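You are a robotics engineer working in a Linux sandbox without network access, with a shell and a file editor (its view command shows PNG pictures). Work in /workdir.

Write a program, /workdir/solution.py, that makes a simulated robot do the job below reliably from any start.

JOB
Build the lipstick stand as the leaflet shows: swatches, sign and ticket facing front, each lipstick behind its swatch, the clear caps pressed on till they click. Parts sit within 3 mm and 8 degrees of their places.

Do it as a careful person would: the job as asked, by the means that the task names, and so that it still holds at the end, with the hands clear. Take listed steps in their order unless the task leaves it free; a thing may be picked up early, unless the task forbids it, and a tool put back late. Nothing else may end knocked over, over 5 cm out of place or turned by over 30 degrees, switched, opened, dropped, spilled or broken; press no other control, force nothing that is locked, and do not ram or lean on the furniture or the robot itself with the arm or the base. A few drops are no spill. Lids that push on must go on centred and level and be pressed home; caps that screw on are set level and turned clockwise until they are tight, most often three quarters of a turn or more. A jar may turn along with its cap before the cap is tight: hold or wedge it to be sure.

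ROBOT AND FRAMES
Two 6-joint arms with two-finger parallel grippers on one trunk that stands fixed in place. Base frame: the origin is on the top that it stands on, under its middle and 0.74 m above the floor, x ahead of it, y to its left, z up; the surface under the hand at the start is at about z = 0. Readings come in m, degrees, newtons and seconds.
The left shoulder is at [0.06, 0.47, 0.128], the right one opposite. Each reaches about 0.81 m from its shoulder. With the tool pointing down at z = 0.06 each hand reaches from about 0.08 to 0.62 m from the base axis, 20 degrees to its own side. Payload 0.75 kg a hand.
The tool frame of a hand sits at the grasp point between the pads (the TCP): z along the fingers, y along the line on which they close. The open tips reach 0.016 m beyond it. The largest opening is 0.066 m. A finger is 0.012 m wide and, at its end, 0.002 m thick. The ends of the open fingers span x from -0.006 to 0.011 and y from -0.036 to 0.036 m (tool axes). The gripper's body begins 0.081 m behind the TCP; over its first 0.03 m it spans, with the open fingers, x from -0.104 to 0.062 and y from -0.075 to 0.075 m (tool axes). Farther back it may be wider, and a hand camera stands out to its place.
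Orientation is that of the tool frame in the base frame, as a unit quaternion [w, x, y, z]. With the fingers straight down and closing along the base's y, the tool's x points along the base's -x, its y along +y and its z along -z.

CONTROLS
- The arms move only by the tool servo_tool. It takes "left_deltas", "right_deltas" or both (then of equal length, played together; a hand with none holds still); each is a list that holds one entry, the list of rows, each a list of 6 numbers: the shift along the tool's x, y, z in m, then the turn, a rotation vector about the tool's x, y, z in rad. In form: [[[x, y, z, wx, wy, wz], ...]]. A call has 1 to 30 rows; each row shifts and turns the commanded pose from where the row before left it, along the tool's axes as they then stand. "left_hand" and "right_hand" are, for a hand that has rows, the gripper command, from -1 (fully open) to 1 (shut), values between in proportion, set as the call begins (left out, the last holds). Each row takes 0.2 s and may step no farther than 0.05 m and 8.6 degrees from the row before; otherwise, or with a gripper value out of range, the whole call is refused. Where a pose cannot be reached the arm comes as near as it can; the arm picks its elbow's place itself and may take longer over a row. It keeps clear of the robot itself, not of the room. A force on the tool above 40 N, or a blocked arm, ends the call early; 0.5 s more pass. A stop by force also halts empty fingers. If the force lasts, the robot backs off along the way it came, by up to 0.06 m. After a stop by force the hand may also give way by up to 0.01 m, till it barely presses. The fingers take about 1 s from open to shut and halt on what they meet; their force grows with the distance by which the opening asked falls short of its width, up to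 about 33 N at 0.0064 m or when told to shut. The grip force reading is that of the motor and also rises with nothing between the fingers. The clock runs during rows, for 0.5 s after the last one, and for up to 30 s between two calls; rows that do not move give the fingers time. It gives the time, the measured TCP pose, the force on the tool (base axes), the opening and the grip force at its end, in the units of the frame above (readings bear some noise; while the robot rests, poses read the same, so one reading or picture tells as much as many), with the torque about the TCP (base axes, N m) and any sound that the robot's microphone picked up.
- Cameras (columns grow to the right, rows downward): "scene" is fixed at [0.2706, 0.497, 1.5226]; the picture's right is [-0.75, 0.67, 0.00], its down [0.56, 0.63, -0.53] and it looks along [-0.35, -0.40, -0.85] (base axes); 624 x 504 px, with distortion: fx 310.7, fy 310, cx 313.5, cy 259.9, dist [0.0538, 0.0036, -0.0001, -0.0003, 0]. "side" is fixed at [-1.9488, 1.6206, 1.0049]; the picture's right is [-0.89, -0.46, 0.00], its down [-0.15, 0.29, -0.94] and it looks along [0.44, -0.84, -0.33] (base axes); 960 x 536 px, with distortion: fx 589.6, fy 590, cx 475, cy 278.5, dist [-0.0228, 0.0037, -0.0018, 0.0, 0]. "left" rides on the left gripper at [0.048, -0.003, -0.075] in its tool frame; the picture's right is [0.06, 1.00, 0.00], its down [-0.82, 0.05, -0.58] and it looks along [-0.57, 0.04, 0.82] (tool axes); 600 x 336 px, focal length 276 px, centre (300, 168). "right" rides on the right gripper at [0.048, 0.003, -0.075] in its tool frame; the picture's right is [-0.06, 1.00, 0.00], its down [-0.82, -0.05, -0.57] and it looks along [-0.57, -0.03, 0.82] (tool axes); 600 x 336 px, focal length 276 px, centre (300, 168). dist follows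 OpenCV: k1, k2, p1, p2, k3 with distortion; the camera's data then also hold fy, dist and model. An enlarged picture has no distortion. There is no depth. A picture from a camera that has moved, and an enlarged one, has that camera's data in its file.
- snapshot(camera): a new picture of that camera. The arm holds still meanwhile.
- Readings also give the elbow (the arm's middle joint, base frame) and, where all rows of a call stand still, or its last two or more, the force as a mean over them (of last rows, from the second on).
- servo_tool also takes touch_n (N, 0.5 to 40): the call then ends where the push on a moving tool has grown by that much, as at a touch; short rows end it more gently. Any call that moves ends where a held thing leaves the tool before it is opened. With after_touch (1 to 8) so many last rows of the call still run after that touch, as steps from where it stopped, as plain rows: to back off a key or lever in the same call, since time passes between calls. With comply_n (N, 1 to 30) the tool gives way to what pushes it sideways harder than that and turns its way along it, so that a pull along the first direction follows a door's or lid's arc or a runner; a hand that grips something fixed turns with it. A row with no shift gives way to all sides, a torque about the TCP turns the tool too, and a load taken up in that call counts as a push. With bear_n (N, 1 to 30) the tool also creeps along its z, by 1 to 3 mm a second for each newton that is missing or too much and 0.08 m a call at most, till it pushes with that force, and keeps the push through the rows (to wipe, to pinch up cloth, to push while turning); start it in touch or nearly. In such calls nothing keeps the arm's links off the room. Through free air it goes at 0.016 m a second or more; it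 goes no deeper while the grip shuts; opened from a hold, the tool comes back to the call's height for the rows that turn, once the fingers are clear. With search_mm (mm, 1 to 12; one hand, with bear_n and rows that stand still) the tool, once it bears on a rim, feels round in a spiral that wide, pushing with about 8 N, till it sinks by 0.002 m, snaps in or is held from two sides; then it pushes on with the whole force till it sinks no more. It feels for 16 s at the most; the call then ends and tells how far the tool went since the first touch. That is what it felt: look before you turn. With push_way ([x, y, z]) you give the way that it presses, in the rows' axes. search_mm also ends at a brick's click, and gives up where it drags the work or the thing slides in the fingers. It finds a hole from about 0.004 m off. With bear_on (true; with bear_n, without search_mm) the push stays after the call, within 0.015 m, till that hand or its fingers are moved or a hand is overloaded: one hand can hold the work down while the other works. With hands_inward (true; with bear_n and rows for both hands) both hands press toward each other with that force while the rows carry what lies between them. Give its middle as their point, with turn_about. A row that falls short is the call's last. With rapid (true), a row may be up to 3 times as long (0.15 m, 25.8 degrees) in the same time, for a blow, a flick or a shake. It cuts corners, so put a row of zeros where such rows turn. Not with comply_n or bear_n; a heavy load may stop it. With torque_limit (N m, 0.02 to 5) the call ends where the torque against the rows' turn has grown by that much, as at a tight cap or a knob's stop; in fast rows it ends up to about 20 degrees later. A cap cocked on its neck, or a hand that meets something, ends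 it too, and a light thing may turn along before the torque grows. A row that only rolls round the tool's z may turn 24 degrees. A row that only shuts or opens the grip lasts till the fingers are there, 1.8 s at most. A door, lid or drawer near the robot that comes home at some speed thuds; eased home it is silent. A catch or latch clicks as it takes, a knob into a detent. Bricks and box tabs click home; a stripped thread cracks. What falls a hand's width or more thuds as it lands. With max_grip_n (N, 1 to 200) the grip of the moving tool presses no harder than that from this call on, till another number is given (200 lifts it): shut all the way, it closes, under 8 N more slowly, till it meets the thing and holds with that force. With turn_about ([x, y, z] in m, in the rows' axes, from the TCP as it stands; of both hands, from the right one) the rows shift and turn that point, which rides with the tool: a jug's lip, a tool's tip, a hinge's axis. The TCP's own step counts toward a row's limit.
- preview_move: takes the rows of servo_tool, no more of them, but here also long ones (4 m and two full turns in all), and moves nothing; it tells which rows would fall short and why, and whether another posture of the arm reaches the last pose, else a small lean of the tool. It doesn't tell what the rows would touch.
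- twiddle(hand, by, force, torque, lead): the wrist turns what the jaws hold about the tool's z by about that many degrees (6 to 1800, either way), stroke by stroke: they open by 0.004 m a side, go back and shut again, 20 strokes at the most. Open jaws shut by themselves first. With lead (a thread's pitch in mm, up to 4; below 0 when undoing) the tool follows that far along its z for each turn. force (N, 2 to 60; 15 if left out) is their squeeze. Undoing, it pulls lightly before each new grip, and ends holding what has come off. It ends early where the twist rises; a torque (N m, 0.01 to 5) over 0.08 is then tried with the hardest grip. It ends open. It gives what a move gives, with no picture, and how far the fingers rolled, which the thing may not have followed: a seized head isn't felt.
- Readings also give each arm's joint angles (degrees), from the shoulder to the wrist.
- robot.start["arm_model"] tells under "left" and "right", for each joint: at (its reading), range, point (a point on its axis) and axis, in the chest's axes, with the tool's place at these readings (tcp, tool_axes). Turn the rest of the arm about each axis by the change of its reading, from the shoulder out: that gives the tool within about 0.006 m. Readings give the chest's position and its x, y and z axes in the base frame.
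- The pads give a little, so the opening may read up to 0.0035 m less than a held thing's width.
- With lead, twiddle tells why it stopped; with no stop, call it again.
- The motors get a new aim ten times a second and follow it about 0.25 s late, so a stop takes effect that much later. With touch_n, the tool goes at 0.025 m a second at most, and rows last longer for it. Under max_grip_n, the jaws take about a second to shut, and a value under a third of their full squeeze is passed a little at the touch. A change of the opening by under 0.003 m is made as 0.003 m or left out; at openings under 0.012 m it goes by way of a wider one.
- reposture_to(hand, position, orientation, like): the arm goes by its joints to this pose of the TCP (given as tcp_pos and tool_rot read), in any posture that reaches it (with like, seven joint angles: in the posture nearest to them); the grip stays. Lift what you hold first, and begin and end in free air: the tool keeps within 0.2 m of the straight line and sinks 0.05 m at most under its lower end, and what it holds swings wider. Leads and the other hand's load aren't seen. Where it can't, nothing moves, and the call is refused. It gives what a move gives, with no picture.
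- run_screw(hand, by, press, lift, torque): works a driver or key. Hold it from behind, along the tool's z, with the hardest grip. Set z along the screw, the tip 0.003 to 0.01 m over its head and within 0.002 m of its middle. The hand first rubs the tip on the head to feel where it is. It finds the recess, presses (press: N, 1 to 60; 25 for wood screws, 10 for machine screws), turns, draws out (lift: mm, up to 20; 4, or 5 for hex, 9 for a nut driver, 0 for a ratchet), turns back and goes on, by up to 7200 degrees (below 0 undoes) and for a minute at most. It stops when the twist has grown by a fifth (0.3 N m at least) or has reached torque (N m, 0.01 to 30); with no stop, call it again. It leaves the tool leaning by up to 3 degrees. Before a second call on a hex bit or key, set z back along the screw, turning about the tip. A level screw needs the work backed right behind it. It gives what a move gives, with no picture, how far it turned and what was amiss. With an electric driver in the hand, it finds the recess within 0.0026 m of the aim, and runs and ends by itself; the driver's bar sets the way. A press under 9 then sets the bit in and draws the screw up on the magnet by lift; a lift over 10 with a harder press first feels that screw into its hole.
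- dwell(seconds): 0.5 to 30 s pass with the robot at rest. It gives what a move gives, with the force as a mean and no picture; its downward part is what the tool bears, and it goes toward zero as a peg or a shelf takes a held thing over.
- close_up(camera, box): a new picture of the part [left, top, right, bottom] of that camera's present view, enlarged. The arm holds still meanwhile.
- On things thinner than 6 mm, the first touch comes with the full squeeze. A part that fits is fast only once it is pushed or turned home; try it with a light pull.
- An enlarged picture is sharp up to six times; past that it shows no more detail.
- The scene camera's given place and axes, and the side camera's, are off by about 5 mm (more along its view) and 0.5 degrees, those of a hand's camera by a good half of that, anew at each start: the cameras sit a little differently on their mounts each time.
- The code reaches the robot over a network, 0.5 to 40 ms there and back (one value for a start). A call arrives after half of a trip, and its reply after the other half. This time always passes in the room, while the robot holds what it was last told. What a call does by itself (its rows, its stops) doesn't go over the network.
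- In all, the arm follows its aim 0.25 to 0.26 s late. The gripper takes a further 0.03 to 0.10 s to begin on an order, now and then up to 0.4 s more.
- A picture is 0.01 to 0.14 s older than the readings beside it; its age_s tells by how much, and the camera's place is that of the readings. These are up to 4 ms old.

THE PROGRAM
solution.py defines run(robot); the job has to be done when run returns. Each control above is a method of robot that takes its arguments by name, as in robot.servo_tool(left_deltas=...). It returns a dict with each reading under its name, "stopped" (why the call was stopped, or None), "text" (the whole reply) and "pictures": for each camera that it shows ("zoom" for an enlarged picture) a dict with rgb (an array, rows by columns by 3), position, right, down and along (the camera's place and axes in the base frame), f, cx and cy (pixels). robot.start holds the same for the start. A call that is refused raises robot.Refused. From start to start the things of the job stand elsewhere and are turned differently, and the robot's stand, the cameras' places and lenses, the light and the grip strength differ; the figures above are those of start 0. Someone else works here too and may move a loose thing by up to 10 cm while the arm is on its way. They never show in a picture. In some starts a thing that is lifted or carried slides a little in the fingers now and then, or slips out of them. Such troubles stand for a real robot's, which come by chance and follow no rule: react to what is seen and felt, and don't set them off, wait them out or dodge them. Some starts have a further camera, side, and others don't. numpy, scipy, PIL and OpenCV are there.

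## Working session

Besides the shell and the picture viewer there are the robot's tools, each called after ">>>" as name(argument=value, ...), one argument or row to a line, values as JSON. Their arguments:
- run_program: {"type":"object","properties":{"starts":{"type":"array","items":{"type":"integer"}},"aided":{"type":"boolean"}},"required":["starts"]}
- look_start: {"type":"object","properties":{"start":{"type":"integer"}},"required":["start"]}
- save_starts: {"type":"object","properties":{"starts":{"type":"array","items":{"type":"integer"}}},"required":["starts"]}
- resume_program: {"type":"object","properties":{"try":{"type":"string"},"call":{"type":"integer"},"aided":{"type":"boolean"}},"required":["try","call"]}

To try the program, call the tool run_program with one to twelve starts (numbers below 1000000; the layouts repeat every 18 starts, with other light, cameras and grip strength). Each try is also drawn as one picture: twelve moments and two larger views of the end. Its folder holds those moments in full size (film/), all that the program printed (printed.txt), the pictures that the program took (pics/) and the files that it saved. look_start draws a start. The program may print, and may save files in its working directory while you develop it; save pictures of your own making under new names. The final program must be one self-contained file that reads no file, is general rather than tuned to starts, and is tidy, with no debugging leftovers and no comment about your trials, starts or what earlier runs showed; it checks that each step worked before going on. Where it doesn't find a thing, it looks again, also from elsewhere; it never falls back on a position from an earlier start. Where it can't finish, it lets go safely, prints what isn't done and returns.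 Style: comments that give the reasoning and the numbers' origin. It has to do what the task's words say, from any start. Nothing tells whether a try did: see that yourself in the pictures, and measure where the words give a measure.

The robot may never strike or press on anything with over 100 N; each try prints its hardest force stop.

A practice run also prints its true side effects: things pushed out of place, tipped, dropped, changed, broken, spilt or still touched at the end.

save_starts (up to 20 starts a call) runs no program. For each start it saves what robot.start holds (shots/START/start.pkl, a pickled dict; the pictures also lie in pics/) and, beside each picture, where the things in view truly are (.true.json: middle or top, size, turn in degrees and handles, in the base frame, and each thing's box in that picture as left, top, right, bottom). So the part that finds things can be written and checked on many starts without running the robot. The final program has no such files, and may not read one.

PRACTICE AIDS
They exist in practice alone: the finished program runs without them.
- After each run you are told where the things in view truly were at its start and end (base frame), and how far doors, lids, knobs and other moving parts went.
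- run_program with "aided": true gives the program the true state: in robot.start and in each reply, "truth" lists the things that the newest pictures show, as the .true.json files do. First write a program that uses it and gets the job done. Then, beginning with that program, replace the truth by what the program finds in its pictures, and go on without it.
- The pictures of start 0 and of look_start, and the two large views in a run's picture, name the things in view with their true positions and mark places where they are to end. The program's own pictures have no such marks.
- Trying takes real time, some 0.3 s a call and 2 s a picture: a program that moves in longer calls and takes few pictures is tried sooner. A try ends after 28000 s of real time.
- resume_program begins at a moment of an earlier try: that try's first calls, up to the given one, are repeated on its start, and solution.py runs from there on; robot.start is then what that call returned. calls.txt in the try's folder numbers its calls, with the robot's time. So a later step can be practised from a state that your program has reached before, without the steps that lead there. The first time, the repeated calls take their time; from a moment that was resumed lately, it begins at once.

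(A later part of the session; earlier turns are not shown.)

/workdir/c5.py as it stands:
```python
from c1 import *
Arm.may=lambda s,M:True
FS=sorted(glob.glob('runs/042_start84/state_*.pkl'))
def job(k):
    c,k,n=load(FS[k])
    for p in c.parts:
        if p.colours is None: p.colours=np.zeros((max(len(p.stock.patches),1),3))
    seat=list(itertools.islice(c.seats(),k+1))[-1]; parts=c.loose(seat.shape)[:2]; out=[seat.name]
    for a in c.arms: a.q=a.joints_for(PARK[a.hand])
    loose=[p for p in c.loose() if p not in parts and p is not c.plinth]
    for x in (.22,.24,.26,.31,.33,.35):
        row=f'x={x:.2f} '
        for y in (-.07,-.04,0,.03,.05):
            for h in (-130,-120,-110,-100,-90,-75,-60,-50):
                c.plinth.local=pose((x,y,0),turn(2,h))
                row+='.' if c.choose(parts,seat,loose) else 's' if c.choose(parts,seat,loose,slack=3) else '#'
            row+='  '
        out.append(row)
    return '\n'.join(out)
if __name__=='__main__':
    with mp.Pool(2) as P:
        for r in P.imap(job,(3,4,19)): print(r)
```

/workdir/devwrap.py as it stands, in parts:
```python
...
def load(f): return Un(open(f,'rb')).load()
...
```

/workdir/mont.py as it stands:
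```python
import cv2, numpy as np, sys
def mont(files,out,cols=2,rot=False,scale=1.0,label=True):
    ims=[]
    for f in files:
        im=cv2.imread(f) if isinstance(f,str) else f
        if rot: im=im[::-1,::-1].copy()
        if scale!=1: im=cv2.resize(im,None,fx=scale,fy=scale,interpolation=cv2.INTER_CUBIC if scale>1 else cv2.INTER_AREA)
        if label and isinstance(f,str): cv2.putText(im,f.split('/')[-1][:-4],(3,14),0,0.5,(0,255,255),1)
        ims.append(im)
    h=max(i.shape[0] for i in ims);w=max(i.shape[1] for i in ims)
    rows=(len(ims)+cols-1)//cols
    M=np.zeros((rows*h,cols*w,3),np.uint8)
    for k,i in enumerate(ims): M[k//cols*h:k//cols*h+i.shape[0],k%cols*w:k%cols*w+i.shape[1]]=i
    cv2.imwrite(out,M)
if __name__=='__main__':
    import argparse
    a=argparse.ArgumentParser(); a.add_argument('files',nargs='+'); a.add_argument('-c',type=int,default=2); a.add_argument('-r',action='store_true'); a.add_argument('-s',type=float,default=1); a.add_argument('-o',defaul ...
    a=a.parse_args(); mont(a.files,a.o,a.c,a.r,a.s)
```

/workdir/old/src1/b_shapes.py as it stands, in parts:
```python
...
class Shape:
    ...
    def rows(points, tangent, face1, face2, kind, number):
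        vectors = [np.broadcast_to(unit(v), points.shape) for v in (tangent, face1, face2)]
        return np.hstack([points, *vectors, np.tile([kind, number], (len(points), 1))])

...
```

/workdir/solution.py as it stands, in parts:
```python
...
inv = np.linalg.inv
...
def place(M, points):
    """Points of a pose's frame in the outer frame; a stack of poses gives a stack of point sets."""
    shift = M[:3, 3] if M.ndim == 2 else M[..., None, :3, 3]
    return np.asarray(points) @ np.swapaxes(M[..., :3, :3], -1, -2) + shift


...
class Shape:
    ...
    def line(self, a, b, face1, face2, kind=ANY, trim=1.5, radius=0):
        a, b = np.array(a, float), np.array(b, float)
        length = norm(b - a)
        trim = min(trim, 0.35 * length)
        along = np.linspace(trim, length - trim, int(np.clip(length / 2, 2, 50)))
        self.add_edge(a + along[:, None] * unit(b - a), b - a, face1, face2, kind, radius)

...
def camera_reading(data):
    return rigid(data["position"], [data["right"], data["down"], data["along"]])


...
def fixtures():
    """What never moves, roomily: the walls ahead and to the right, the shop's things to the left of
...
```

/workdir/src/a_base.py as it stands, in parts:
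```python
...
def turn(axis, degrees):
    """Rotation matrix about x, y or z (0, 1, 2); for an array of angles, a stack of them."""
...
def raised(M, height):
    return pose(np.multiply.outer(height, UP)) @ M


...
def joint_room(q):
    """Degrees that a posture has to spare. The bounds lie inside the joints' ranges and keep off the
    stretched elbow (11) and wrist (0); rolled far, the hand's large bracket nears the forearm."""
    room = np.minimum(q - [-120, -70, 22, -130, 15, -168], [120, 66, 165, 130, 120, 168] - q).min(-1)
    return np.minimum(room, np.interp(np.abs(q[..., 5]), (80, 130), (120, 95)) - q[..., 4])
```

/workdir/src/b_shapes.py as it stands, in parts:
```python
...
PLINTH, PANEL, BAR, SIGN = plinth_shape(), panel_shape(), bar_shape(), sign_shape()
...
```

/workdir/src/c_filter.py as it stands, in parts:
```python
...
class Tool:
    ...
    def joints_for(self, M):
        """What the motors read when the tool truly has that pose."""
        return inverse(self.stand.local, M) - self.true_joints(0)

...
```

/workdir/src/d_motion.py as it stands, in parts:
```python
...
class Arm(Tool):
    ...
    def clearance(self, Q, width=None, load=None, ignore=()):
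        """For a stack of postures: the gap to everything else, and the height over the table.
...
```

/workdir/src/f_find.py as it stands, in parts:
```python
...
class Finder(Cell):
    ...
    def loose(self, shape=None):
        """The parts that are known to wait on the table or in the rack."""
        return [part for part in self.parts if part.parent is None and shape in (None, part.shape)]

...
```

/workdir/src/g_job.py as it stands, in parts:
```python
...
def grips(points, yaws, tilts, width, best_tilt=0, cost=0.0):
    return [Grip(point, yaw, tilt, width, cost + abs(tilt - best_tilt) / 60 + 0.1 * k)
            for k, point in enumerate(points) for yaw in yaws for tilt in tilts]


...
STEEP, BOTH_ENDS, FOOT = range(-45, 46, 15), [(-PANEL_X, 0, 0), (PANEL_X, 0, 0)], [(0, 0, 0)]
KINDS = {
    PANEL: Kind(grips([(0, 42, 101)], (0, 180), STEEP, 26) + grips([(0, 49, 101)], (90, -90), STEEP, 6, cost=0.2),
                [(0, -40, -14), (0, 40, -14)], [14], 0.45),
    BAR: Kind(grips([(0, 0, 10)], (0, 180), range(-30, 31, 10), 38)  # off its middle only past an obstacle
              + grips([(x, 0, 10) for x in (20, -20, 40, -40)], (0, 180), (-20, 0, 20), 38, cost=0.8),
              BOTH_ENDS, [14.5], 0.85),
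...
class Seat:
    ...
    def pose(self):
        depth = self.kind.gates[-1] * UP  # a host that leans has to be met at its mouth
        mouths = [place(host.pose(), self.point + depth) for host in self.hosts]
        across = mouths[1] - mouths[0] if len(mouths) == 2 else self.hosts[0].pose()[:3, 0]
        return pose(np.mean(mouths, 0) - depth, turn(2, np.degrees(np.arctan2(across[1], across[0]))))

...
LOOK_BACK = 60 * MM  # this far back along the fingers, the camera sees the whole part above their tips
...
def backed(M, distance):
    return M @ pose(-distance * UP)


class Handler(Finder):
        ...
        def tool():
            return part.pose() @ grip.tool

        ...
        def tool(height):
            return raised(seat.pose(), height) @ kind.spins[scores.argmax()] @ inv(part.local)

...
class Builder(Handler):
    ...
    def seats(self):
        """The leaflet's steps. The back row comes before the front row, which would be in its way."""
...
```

```bash
cd /workdir && cat > c7.py <<'EOF'
from c5 import *
KINDS[SIGN].grips=grips([(0, 0, 75)], (0, 180), range(-75,76,15), 3)
for k,h,cases in ((4,0,[(.33,-.04,-100),(.26,-.07,-110),(.33,0,-120)]),(3,1,[(.35,.03,-50)])):
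    c,k,n=load(FS[k]); seat=list(itertools.islice(c.seats(),k+1))[-1]; a=c.arms[h]
    for x,y,hd in cases:
        c.plinth.local=pose((x,y,0),turn(2,hd)); print(x,y,hd); rows=[]
        for g in seat.kind.grips:
            T=seat.pose()@g.tool; Q=a.joints_for(np.array([T,backed(T,LOOK_BACK),raised(T,seat.kind.clear+.015)]))
            rows.append((joint_room(Q).min(),f'  z {g.tool[:3,2]} x {g.tool[0,0]:.1f} q {Q[0].round()} room {joint_room(Q).round()} gap {(a.clearance(Q,.013,np.zeros((0,3)),[a.other])[0]*1000).round()}'))
        for r in sorted(rows)[-4:]: print(r[1])
EOF
python c7.py; python - <<'EOF'
import pickle,glob
s=pickle.load(open(sorted(glob.glob('/workdir/shots/*/start.pkl'))[0],'rb'))
m=s['arm_model']['left']; print([(j['at'],j['range']) for j in (m['joints'] if 'joints' in m else m)] if True else 0)
EOF
```

```text
0.33 -0.04 -100
  z [ 0.97 -0.   -0.26] x 0.3 q [-38.  33.  81. -95.  57. -72.] room [33. 36. 36.] gap [25. 25. 47.]
  z [ 0.97  0.   -0.26] x -0.3 q [-38.  32.  80. -95.  57. 107.] room [34. 37. 37.] gap [ 8. 50. 50.]
  z [ 0.87  0.   -0.5 ] x -0.5 q [-40.  31.  72. -71.  56.  85.] room [35. 41. 36.] gap [34. 50. 50.]
  z [ 0.87 -0.   -0.5 ] x 0.5 q [-40.  31.  73. -71.  56. -93.] room [35. 41. 37.] gap [50. 50. 50.]
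0.26 -0.07 -110
  z [ 0.97 -0.   -0.26] x 0.3 q [-45.  34.  78. -94.  60. -73.] room [32. 38. 35.] gap [33. 47. 47.]
  z [ 0.97  0.   -0.26] x -0.3 q [-45.  34.  78. -93.  60. 106.] room [32. 38. 35.] gap [ 8. 50. 50.]
  z [ 0.87  0.   -0.5 ] x -0.5 q [-47.  33.  69. -70.  59.  86.] room [33. 40. 35.] gap [34. 50. 50.]
  z [ 0.87 -0.   -0.5 ] x 0.5 q [-47.  33.  70. -71.  58. -93.] room [33. 40. 35.] gap [50. 50. 50.]
0.33 0 -120
  z [ 0.97  0.   -0.26] x -0.3 q [-34.  42.  62. -85.  80. 102.] room [24. 22. 26.] gap [ 8. 50. 50.]
  z [ 0.97 -0.   -0.26] x 0.3 q [-34.  43.  62. -85.  80. -77.] room [23. 25. 26.] gap [16. 30. 47.]
  z [ 0.87 -0.   -0.5 ] x 0.5 q [-36.  41.  56. -69.  79. -88.] room [25. 27. 26.] gap [50. 50. 50.]
  z [ 0.87  0.   -0.5 ] x -0.5 q [-37.  41.  55. -69.  80.  91.] room [25. 27. 25.] gap [34. 50. 50.]
0.35 0.03 -50
  z [-0.34  0.   -0.94] x 0.9 q [ 54.  64.  11.  22.  99. -74.] room [-11. -11. -11.] gap [25. 50. 47.]
  z [-0.34  0.   -0.94] x 0.9 q [ 55.  64.  11.  22.  99. -73.] room [-11. -11. -11.] gap [23. 50. 44.]
  z [-0.5   0.   -0.87] x -0.9 q [48. 56. 29. 32. 89. 97.] room [  7. -11.  -6.] gap [24. 33. 40.]
  z [-0.5   0.   -0.87] x 0.9 q [ 48.  57.  28.  32.  90. -82.] room [  6. -11. -11.] gap [ 5. 33. 28.]Traceback (most recent call last):
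  File "<stdin>", line 3, in <module>
TypeError: string indices must be integers, not 'str'
```

```bash
cd /workdir && cat > c7.py <<'EOF'
from c5 import *
c,k,n=load(FS[4]); seat=list(itertools.islice(c.seats(),k+1))[-1]; a=c.arms[0]; part=c.loose(SIGN)[0]
c.plinth.local=pose((.33,-.04,0),turn(2,-100))
for g in grips([(0, 0, 75)], (0,), (-20,-30,-37,-45,-60), 3)+grips([(0, 0, 75)], (180,), (20,30,37,45,60), 3):
    o=f'z {g.tool[0,2]:.2f} x {g.tool[0,0]:.1f}'
    for T in (part.pose()@g.tool,seat.pose()@g.tool):
        Q=a.joints_for(np.array([T,backed(T,LOOK_BACK),raised(T,.045)]))
        o+=f' | q {Q[0].round().astype(int)} room {joint_room(Q).round().astype(int)} gap {(a.clearance(Q,.013,np.zeros((0,3)),[a.other,part])[0]*1000).round().astype(int)}'
    print(o)
EOF
python c7.py; python - <<'EOF'
import pickle,glob
s=pickle.load(open(sorted(glob.glob('/workdir/shots/*/start.pkl'))[0],'rb'))
print(s['arm_model']['left']['range'])
EOF
```

```text
z -0.34 x -0.9 | q [-35  33  70   7  91  51] room [29 17 22] gap [50 50 50] | q [-59  59  11   7 125  45] room [-11 -11 -11] gap [39 50 50]
z -0.50 x -0.9 | q [-38  39  64  14  99  49] room [21  8 14] gap [31 49 50] | q [-60  60  11  16 131  48] room [-11 -14 -14] gap [38 50 50]
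z -0.60 x -0.8 | q [-40  43  59  19 105  48] room [15  1  9] gap [20 25 39] | q [-61  62  11  22 135  51] room [-15 -18 -17] gap [40 50 50]
z -0.71 x -0.7 | q [-41  47  54  24 111  49] room [ 9 -8  3] gap [14  1 21] | q [-62  64  11  29 138  55] room [-18 -21 -21] gap [47 50 50]
z -0.87 x -0.5 | q [-44  57  45  36 122  52] room [ -2 -18  -6] gap [ 11 -21  11] | q [-64  67  11  46 144  65] room [-24 -27 -26] gap [20 43 50]
z -0.34 x 0.9 | q [ -34   33   71    7   90 -129] room [ 5 -6 -1] gap [50 50 50] | q [ -58   58   11    7  126 -134] room [-31 -34 -34] gap [39 50 50]
z -0.50 x 0.9 | q [ -37   38   65   14   99 -131] room [ -4 -16  -9] gap [50 50 50] | q [ -60   60   11   16  131 -131] room [-36 -39 -39] gap [37 50 50]
z -0.60 x 0.8 | q [ -39   42   60   19  104 -131] room [ -9 -22 -15] gap [50 50 50] | q [ -61   61   11   22  135 -129] room [-39 -42 -41] gap [39 50 50]
z -0.71 x 0.7 | q [ -41   46   55   24  111 -131] room [-16 -28 -20] gap [50 49 50] | q [ -62   63   11   30  139 -124] room [-41 -44 -42] gap [46 50 50]
z -0.87 x 0.5 | q [ -44   56   46   36  122 -127] room [-25 -33 -27] gap [20 28 50] | q [ -64   67   11   47  144 -114] room [-41 -44 -41] gap [47 50 50]
[[-175.0, 175.0], [-104.0, 70.0], [0.0, 0.0], [2.0, 178.0], [-175.0, 175.0], [-105.0, 126.0], [-175.0, 175.0]]
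```

```bash
cd /workdir && sed -i 's/(0,), (-20,-30,-37,-45,-60)/(0,), (20,30,37,45,60)/; s/(180,), (20,30,37,45,60)/(180,), (-20,-30,-37,-45,-60)/' c7.py && python c7.py
```

```text
z 0.34 x -0.9 | q [-20  20  92 -29  64  76] room [46 47 49] gap [50 50 50] | q [-49  55  11 -23 100  43] room [-11 -11 -11] gap [50 50 50]
z 0.50 x -0.9 | q [-16  19  97 -42  61  87] room [46 47 50] gap [50 50 50] | q [-47  43  35 -31  82  50] room [ 13   8 -11] gap [50 50 50]
z 0.60 x -0.8 | q [-13  19 100 -51  61  96] room [46 44 49] gap [50 27 50] | q [-45  38  48 -38  72  56] room [26 26 13] gap [50 50 50]
z 0.71 x -0.7 | q [-10  20 103 -61  62 105] room [46 39 44] gap [37 -5 37] | q [-43  34  58 -48  64  65] room [32 38 27] gap [50 50 50]
z 0.87 x -0.5 | q [ -5  24 107 -78  67 122] room [32 26 33] gap [  3 -49   3] | q [-40  31  72 -71  56  85] room [35 41 36] gap [34 50 50]
z 0.34 x 0.9 | q [ -19   20   93  -30   64 -103] room [45 35 36] gap [50 50 50] | q [ -49   55   11  -23  100 -137] room [-11 -11 -11] gap [50 50 50]
z 0.50 x 0.9 | q [-15  19  98 -42  61 -92] room [46 44 45] gap [50 25 50] | q [ -46   42   39  -31   80 -129] room [ 15   7 -11] gap [50 50 50]
z 0.60 x 0.8 | q [-12  19 101 -51  60 -83] room [45 48 49] gap [47 11 47] | q [ -45   37   50  -39   71 -123] room [28 21 16] gap [50 50 50]
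z 0.71 x 0.7 | q [ -9  20 103 -61  61 -74] room [46 50 50] gap [33 -9 33] | q [ -43   34   60  -49   63 -114] room [32 35 29] gap [50 50 50]
z 0.87 x 0.5 | q [ -5  24 107 -78  67 -57] room [42 45 47] gap [  0 -52   0] | q [-40  31  73 -71  56 -93] room [35 41 37] gap [50 50 50]
```

```bash
cd /workdir && cat > c6.py <<'EOF'
from c5 import *
KINDS[SIGN].grips=grips([(0, 0, 75)], (0, 180), STEEP, 3)+grips([(x, 0, 75) for x in (0,25,-25)], (0, 180), (-40,-35,35,40), 3, cost=.4)
KINDS[BAR].grips=grips([(0, 0, 10)], (0, 180), range(-30, 31, 10), 38)+grips([(x, 0, 10) for x in (20, -20, 40, -40)], (0, 180), (-30,-20, 0, 20,30), 38, cost=0.8)
if __name__=='__main__':
    with mp.Pool(2) as P:
        for r in P.imap(job,(3,4)): print(r)
EOF
time python c6.py; grep -h "choose sign" runs/04[12]*/log.txt | awk '{print $0}' | sed 's/.*toolz/toolz/; s/ w=.*//' | sort | uniq -c
```

```text
dark bar
x=0.22 ........  ........  ........  ........  ........  
x=0.24 ........  ........  ........  ........  ........  
x=0.26 ........  ........  ........  ........  ........  
x=0.31 ........  ........  ........  ........  ........  
x=0.33 ........  ........  ........  ........  .......#  
x=0.35 ........  ........  ........  .......#  .......#  
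sign
x=0.22 #.......  ........  ........  ........  ........  
x=0.24 #.......  ........  ........  ........  ........  
x=0.26 ##......  #.......  ........  ........  ........  
x=0.31 ###.....  ##......  #.......  ........  ........  
x=0.33 ###.....  ###.....  #.......  #.......  ........  
x=0.35 ####....  ###.....  ##......  #.......  #.......  
      8 toolz [ 0.26  0.   -0.97] toolx [-0.97  0.   -0.26]
     12 toolz [ 0.5   0.   -0.87] toolx [-0.87  0.   -0.5 ]
      1 toolz [ 0.5  -0.   -0.87] toolx [ 0.87 -0.    0.5 ]
      1 toolz [-0.26  0.   -0.97] toolx [ 0.97 -0.   -0.26]
real	0m48.187s
user	1m16.430s
sys	0m0.103s
```

```bash
cd /workdir && cat tools.py | head -20; python - <<'EOF'
import glob,json,collections,numpy as np
T=collections.defaultdict(list)
for f in glob.glob('/workdir/shots/*/pics/*.true.json'):
    j=json.load(open(f)); 
    for t in (j if isinstance(j,list) else j.get('things',[])):
        T[t['name']].append([*t.get('centre',t.get('middle',[0,0,0])),*t['size'],t.get('yaw',0)])
for k,v in T.items():
    v=np.array(v)
    if v[:,1].max()>.38 or 'plinth' in k or 'leaflet' in k: print(k,len(v),v.min(0).round(2).tolist(),v.max(0).round(2).tolist())
EOF
```

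```text
import json,glob,pickle,numpy as np
def truth(s):
    th={}
    for f in sorted(glob.glob(f'/workdir/shots/{s}/pics/*.true.json')):
        for t in json.load(open(f))['things']:
            th[(t['name'],tuple(t['centre']))]=t
    return list(th.values())
from kin import *
import cv2
def campose(p): 
    R=np.array([p['right'],p['down'],p['along']]).T; u,_,v=np.linalg.svd(R); return T(u@v,p['position'])
def proj(p,C,X):
    Y=(np.asarray(X)-C[:3,3])@C[:3,:3]; return np.c_[p['f']*Y[:,0]/Y[:,2]+p['cx'],p['f']*Y[:,1]/Y[:,2]+p['cy']]
def boxedges(t):
    s=np.array(t['size'])/2; R=Rz(t['yaw']); c=np.array(t['centre']); E=[]
    for a in range(3):
        b,d=[k for k in range(3) if k!=a]
        for i in(-1,1):
            for j in(-1,1):
                v=np.zeros((2,3));v[:,a]=[-1,1];v[:,b]=i;v[:,d]=j;E.append((v*s)@R.T+c)
lipstick stand plinth 72 [0.25, -0.05, 0.01, 0.22, 0.17, 0.02, -109.0] [0.33, 0.04, 0.01, 0.22, 0.17, 0.02, -61.0]
eye brush 4 [0.27, 0.49, 0.01, 0.01, 0.05, 0.01, -90.0] [0.27, 0.49, 0.01, 0.01, 0.05, 0.01, -90.0]
sponge applicator 8 [0.27, 0.45, 0.01, 0.01, 0.05, 0.01, -90.0] [0.27, 0.45, 0.01, 0.01, 0.05, 0.01, -90.0]
lipstick stand leaflet 8 [0.55, -0.35, 0.13, 0.42, 0.19, 0.26, -94.0] [0.6, -0.19, 0.13, 0.42, 0.19, 0.26, -92.0]
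```

```bash
cd /workdir && ls shots | tr '\n' ' '; cat > t.py <<'EOF'
from solution import *
from mont import mont
ims=[]
for s in (0,1,4,9,12,14):
    st=pickle.load(open(f'shots/{s}/start.pkl','rb')); p=st['pictures']['scene']; C=camera_reading(p)
    im=cv2.resize(p['rgb'][:,:,::-1],None,fx=2,fy=2,interpolation=cv2.INTER_CUBIC)
    K=np.array([[p['f'],0,p['cx']],[0,p['fy'],p['cy']],[0,0,1]])
    for box in fixtures()[2][1].boxes:
        P=np.array(list(itertools.product(*box.T)))
        u=cv2.projectPoints(place(inv(C),P),np.zeros(3),np.zeros(3),K,np.array(p['dist'],float))[0][:,0]*2
        for i,j in itertools.combinations(range(8),2):
            if bin(i^j).count('1')==1: cv2.line(im,tuple(u[i].astype(int)),tuple(u[j].astype(int)),(0,255,0),1)
    ims.append(im[520:1008,0:560])
mont(ims,'tmp/m.png',3,scale=.85)
EOF
python t.py
```

```text
0 1 10 11 12 13 14 15 16 17 2 3 4 5 6 7 8 9 
```

View /workdir/tmp/m.png

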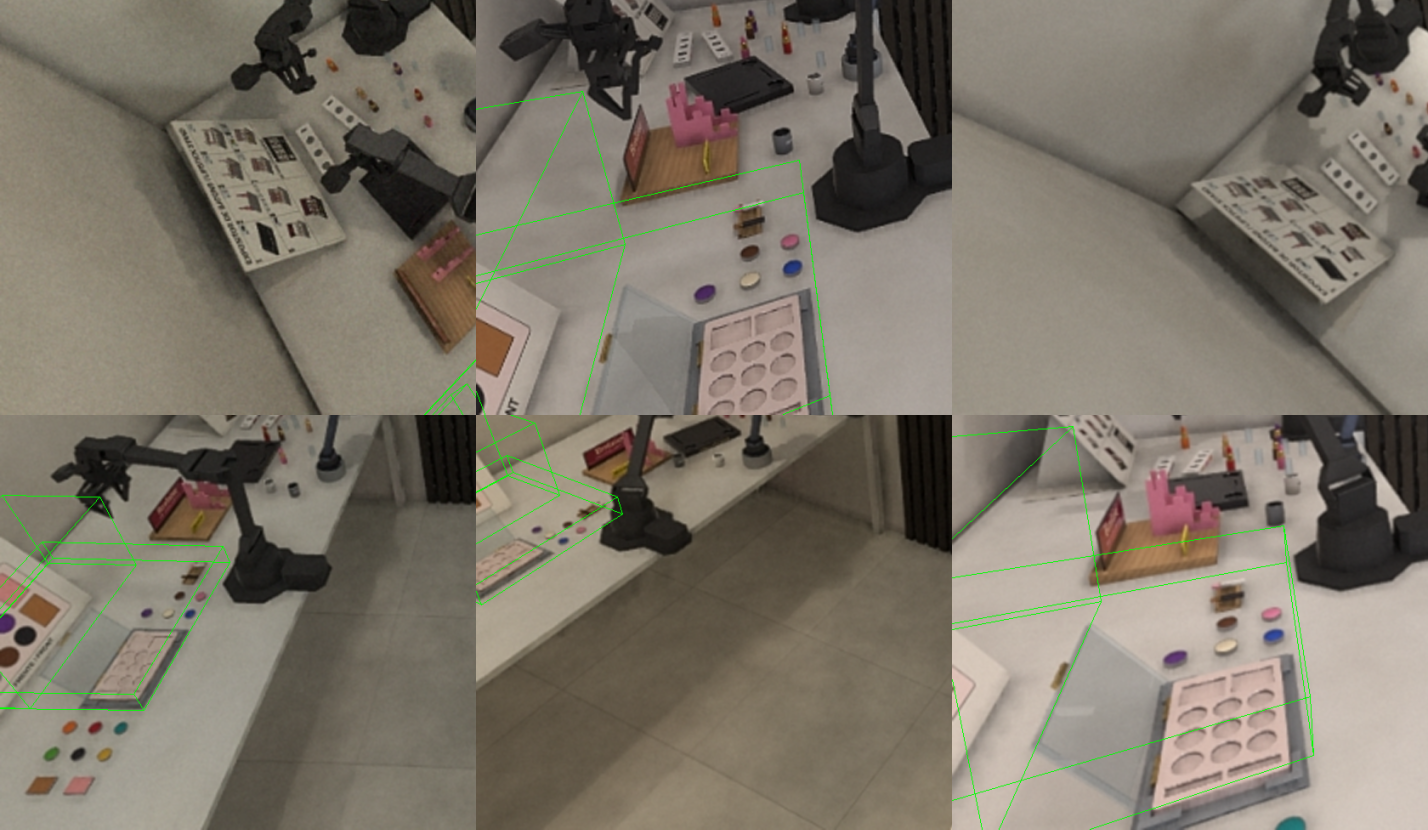

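```bash
cd /workdir && wc -l src/*.py && grep -n "def fixtures" -A32 src/e_cell.py && grep -n "SIGN" src/g_job.py | head -20
```

```text
   160 src/a_base.py
   284 src/b_shapes.py
   375 src/c_filter.py
   362 src/d_motion.py
   159 src/e_cell.py
   405 src/f_find.py
   546 src/g_job.py
  2291 total
4:def fixtures():
5-    """What never moves, roomily: the walls ahead and to the right, the shop's things to the left of
6-    the work, the mast that leans back between the arms, and their feet."""
7-    foot = Shape().cylinder(108, 0, 25).cylinder(75, 0, 190)
8-    return [(None, Shape().box((690, 900), (-900, 900), (0, 900)), pose()),
9-            (None, Shape().box((-900, 900), (-900, -575), (0, 900)), pose()),
10-            (None, Shape().box((170, 700), (440, 900), (0, 70)).box((440, 700), (460, 900), (0, 280)), pose()),
11-            (None, Shape().cylinder(62, 0, 125), pose()),
12-            (None, Shape().cylinder(40, 0, 700), pose((0, 0, 0.08), turn(1, -12))),
13-            *((None, foot, pose((*SHOULDER[hand][:2, 3], 0))) for hand in HANDS)]
14-
15-
16-GUARD = Shape().cylinder(119, 0, 100).cylinder(95, 0, 195)  # about how far the robot keeps a hand off a foot
17-LEAFLET = Shape().box((0, 60), (-480, 50), (0, 335))  # from its foot up; it leans back by over 30 degrees
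18-UNEXPLORED = Shape().box((0, 600), (-560, 440), (0, 150))  # the racked panels stand 128 high
19-# How a part may have moved unseen: a scale for the move, a swing in the fingers (degrees), a handicap.
20-GUESSES = [(0, 0, 0), (1, 0, 0.07), (3, 0, 0.14), *((3, swing, 0.25) for swing in (25, -25, 50, -50, 75, -75))]
21-
22-
23-class Cell:
24-    def __init__(self, robot):
25-        self.robot, self.rng = robot, np.random.default_rng(0)
26-        self.reply = {key: value for key, value in robot.start.items() if key != "pictures"}
27-        self.filter, self.parts, self.fixtures = Filter(), [], fixtures()
28-        self.leaflet_foot, self.rack = 0.44, None
29-        self.clicked = False  # whether a click was heard since the last part was taken
30-        self.arms = [Arm(self, hand) for hand in HANDS]
31-
32-    def call(self, control, **arguments):
33-        try:
34-            reply = getattr(self.robot, control)(**arguments)
35-        except self.robot.Refused as reason:
36-            raise Refusal(f"the robot refused {control}: {reason}") from reason
38:    SIGN: Kind(grips([(0, 0, 75)], (0, 180), STEEP, 3), BOTH_ENDS, [30, 20, 10], 0.7),
437:        yield Seat("sign", SIGN, panels, NOTCH)
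```

```bash
cd /workdir && cat c5.py && cat build.py && cat x5.py
```

```text
from c1 import *
Arm.may=lambda s,M:True
FS=sorted(glob.glob('runs/042_start84/state_*.pkl'))
def job(k):
    c,k,n=load(FS[k])
    for p in c.parts:
        if p.colours is None: p.colours=np.zeros((max(len(p.stock.patches),1),3))
    seat=list(itertools.islice(c.seats(),k+1))[-1]; parts=c.loose(seat.shape)[:2]; out=[seat.name]
    for a in c.arms: a.q=a.joints_for(PARK[a.hand])
    loose=[p for p in c.loose() if p not in parts and p is not c.plinth]
    for x in (.22,.24,.26,.31,.33,.35):
        row=f'x={x:.2f} '
        for y in (-.07,-.04,0,.03,.05):
            for h in (-130,-120,-110,-100,-90,-75,-60,-50):
                c.plinth.local=pose((x,y,0),turn(2,h))
                row+='.' if c.choose(parts,seat,loose) else 's' if c.choose(parts,seat,loose,slack=3) else '#'
            row+='  '
        out.append(row)
    return '\n'.join(out)
if __name__=='__main__':
    with mp.Pool(2) as P:
        for r in P.imap(job,(3,4,19)): print(r)
"""build.py final | build.py X.py [VAR=value ...]  -> solution.py"""
import sys,glob
src='\n'.join(open(f).read().rstrip('\n')+'\n\n' for f in sorted(glob.glob('/workdir/src/*.py'))).rstrip('\n')+'\n'
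if sys.argv[1]!='final':
    src+='\n'+open('/workdir/devwrap.py').read()+'\n'+open(sys.argv[1]).read()+'\n'+'\n'.join(sys.argv[2:])+'\n'
compile(src,'solution.py','exec')
open('/workdir/solution.py','w').write(src)
import resource
def run(robot):
    D.robot=robot; summary=[]
    try:
        if RESUME: c,_,D.n=load(RESUME)
        else:
            c=Builder(robot); c.persist(c.survey); say('SURVEYED missing',[p.name for p in c.missing])
            if c.missing: print('missing',[p.name for p in c.missing])
        for k,seat in enumerate(c.seats()):
            if k<len(c.done): continue
            if k>LAST: break
            save_state(c,k); say('STEP',k,seat.name); D.pecks=''
            try: c.persist(c.fill,seat); c.done.append(seat)
            finally: summary.append(f'{k}{D.pecks}')
            say('DONE',k,D.pecks)
        save_state(c,99); c.withdraw()
    except Exception: say(traceback.format_exc()); print(traceback.format_exc()[-400:])
    print(' '.join(summary),f'{resource.getrusage(0).ru_maxrss>>10}MB cpu {time.process_time():.0f}')
    finish()
```

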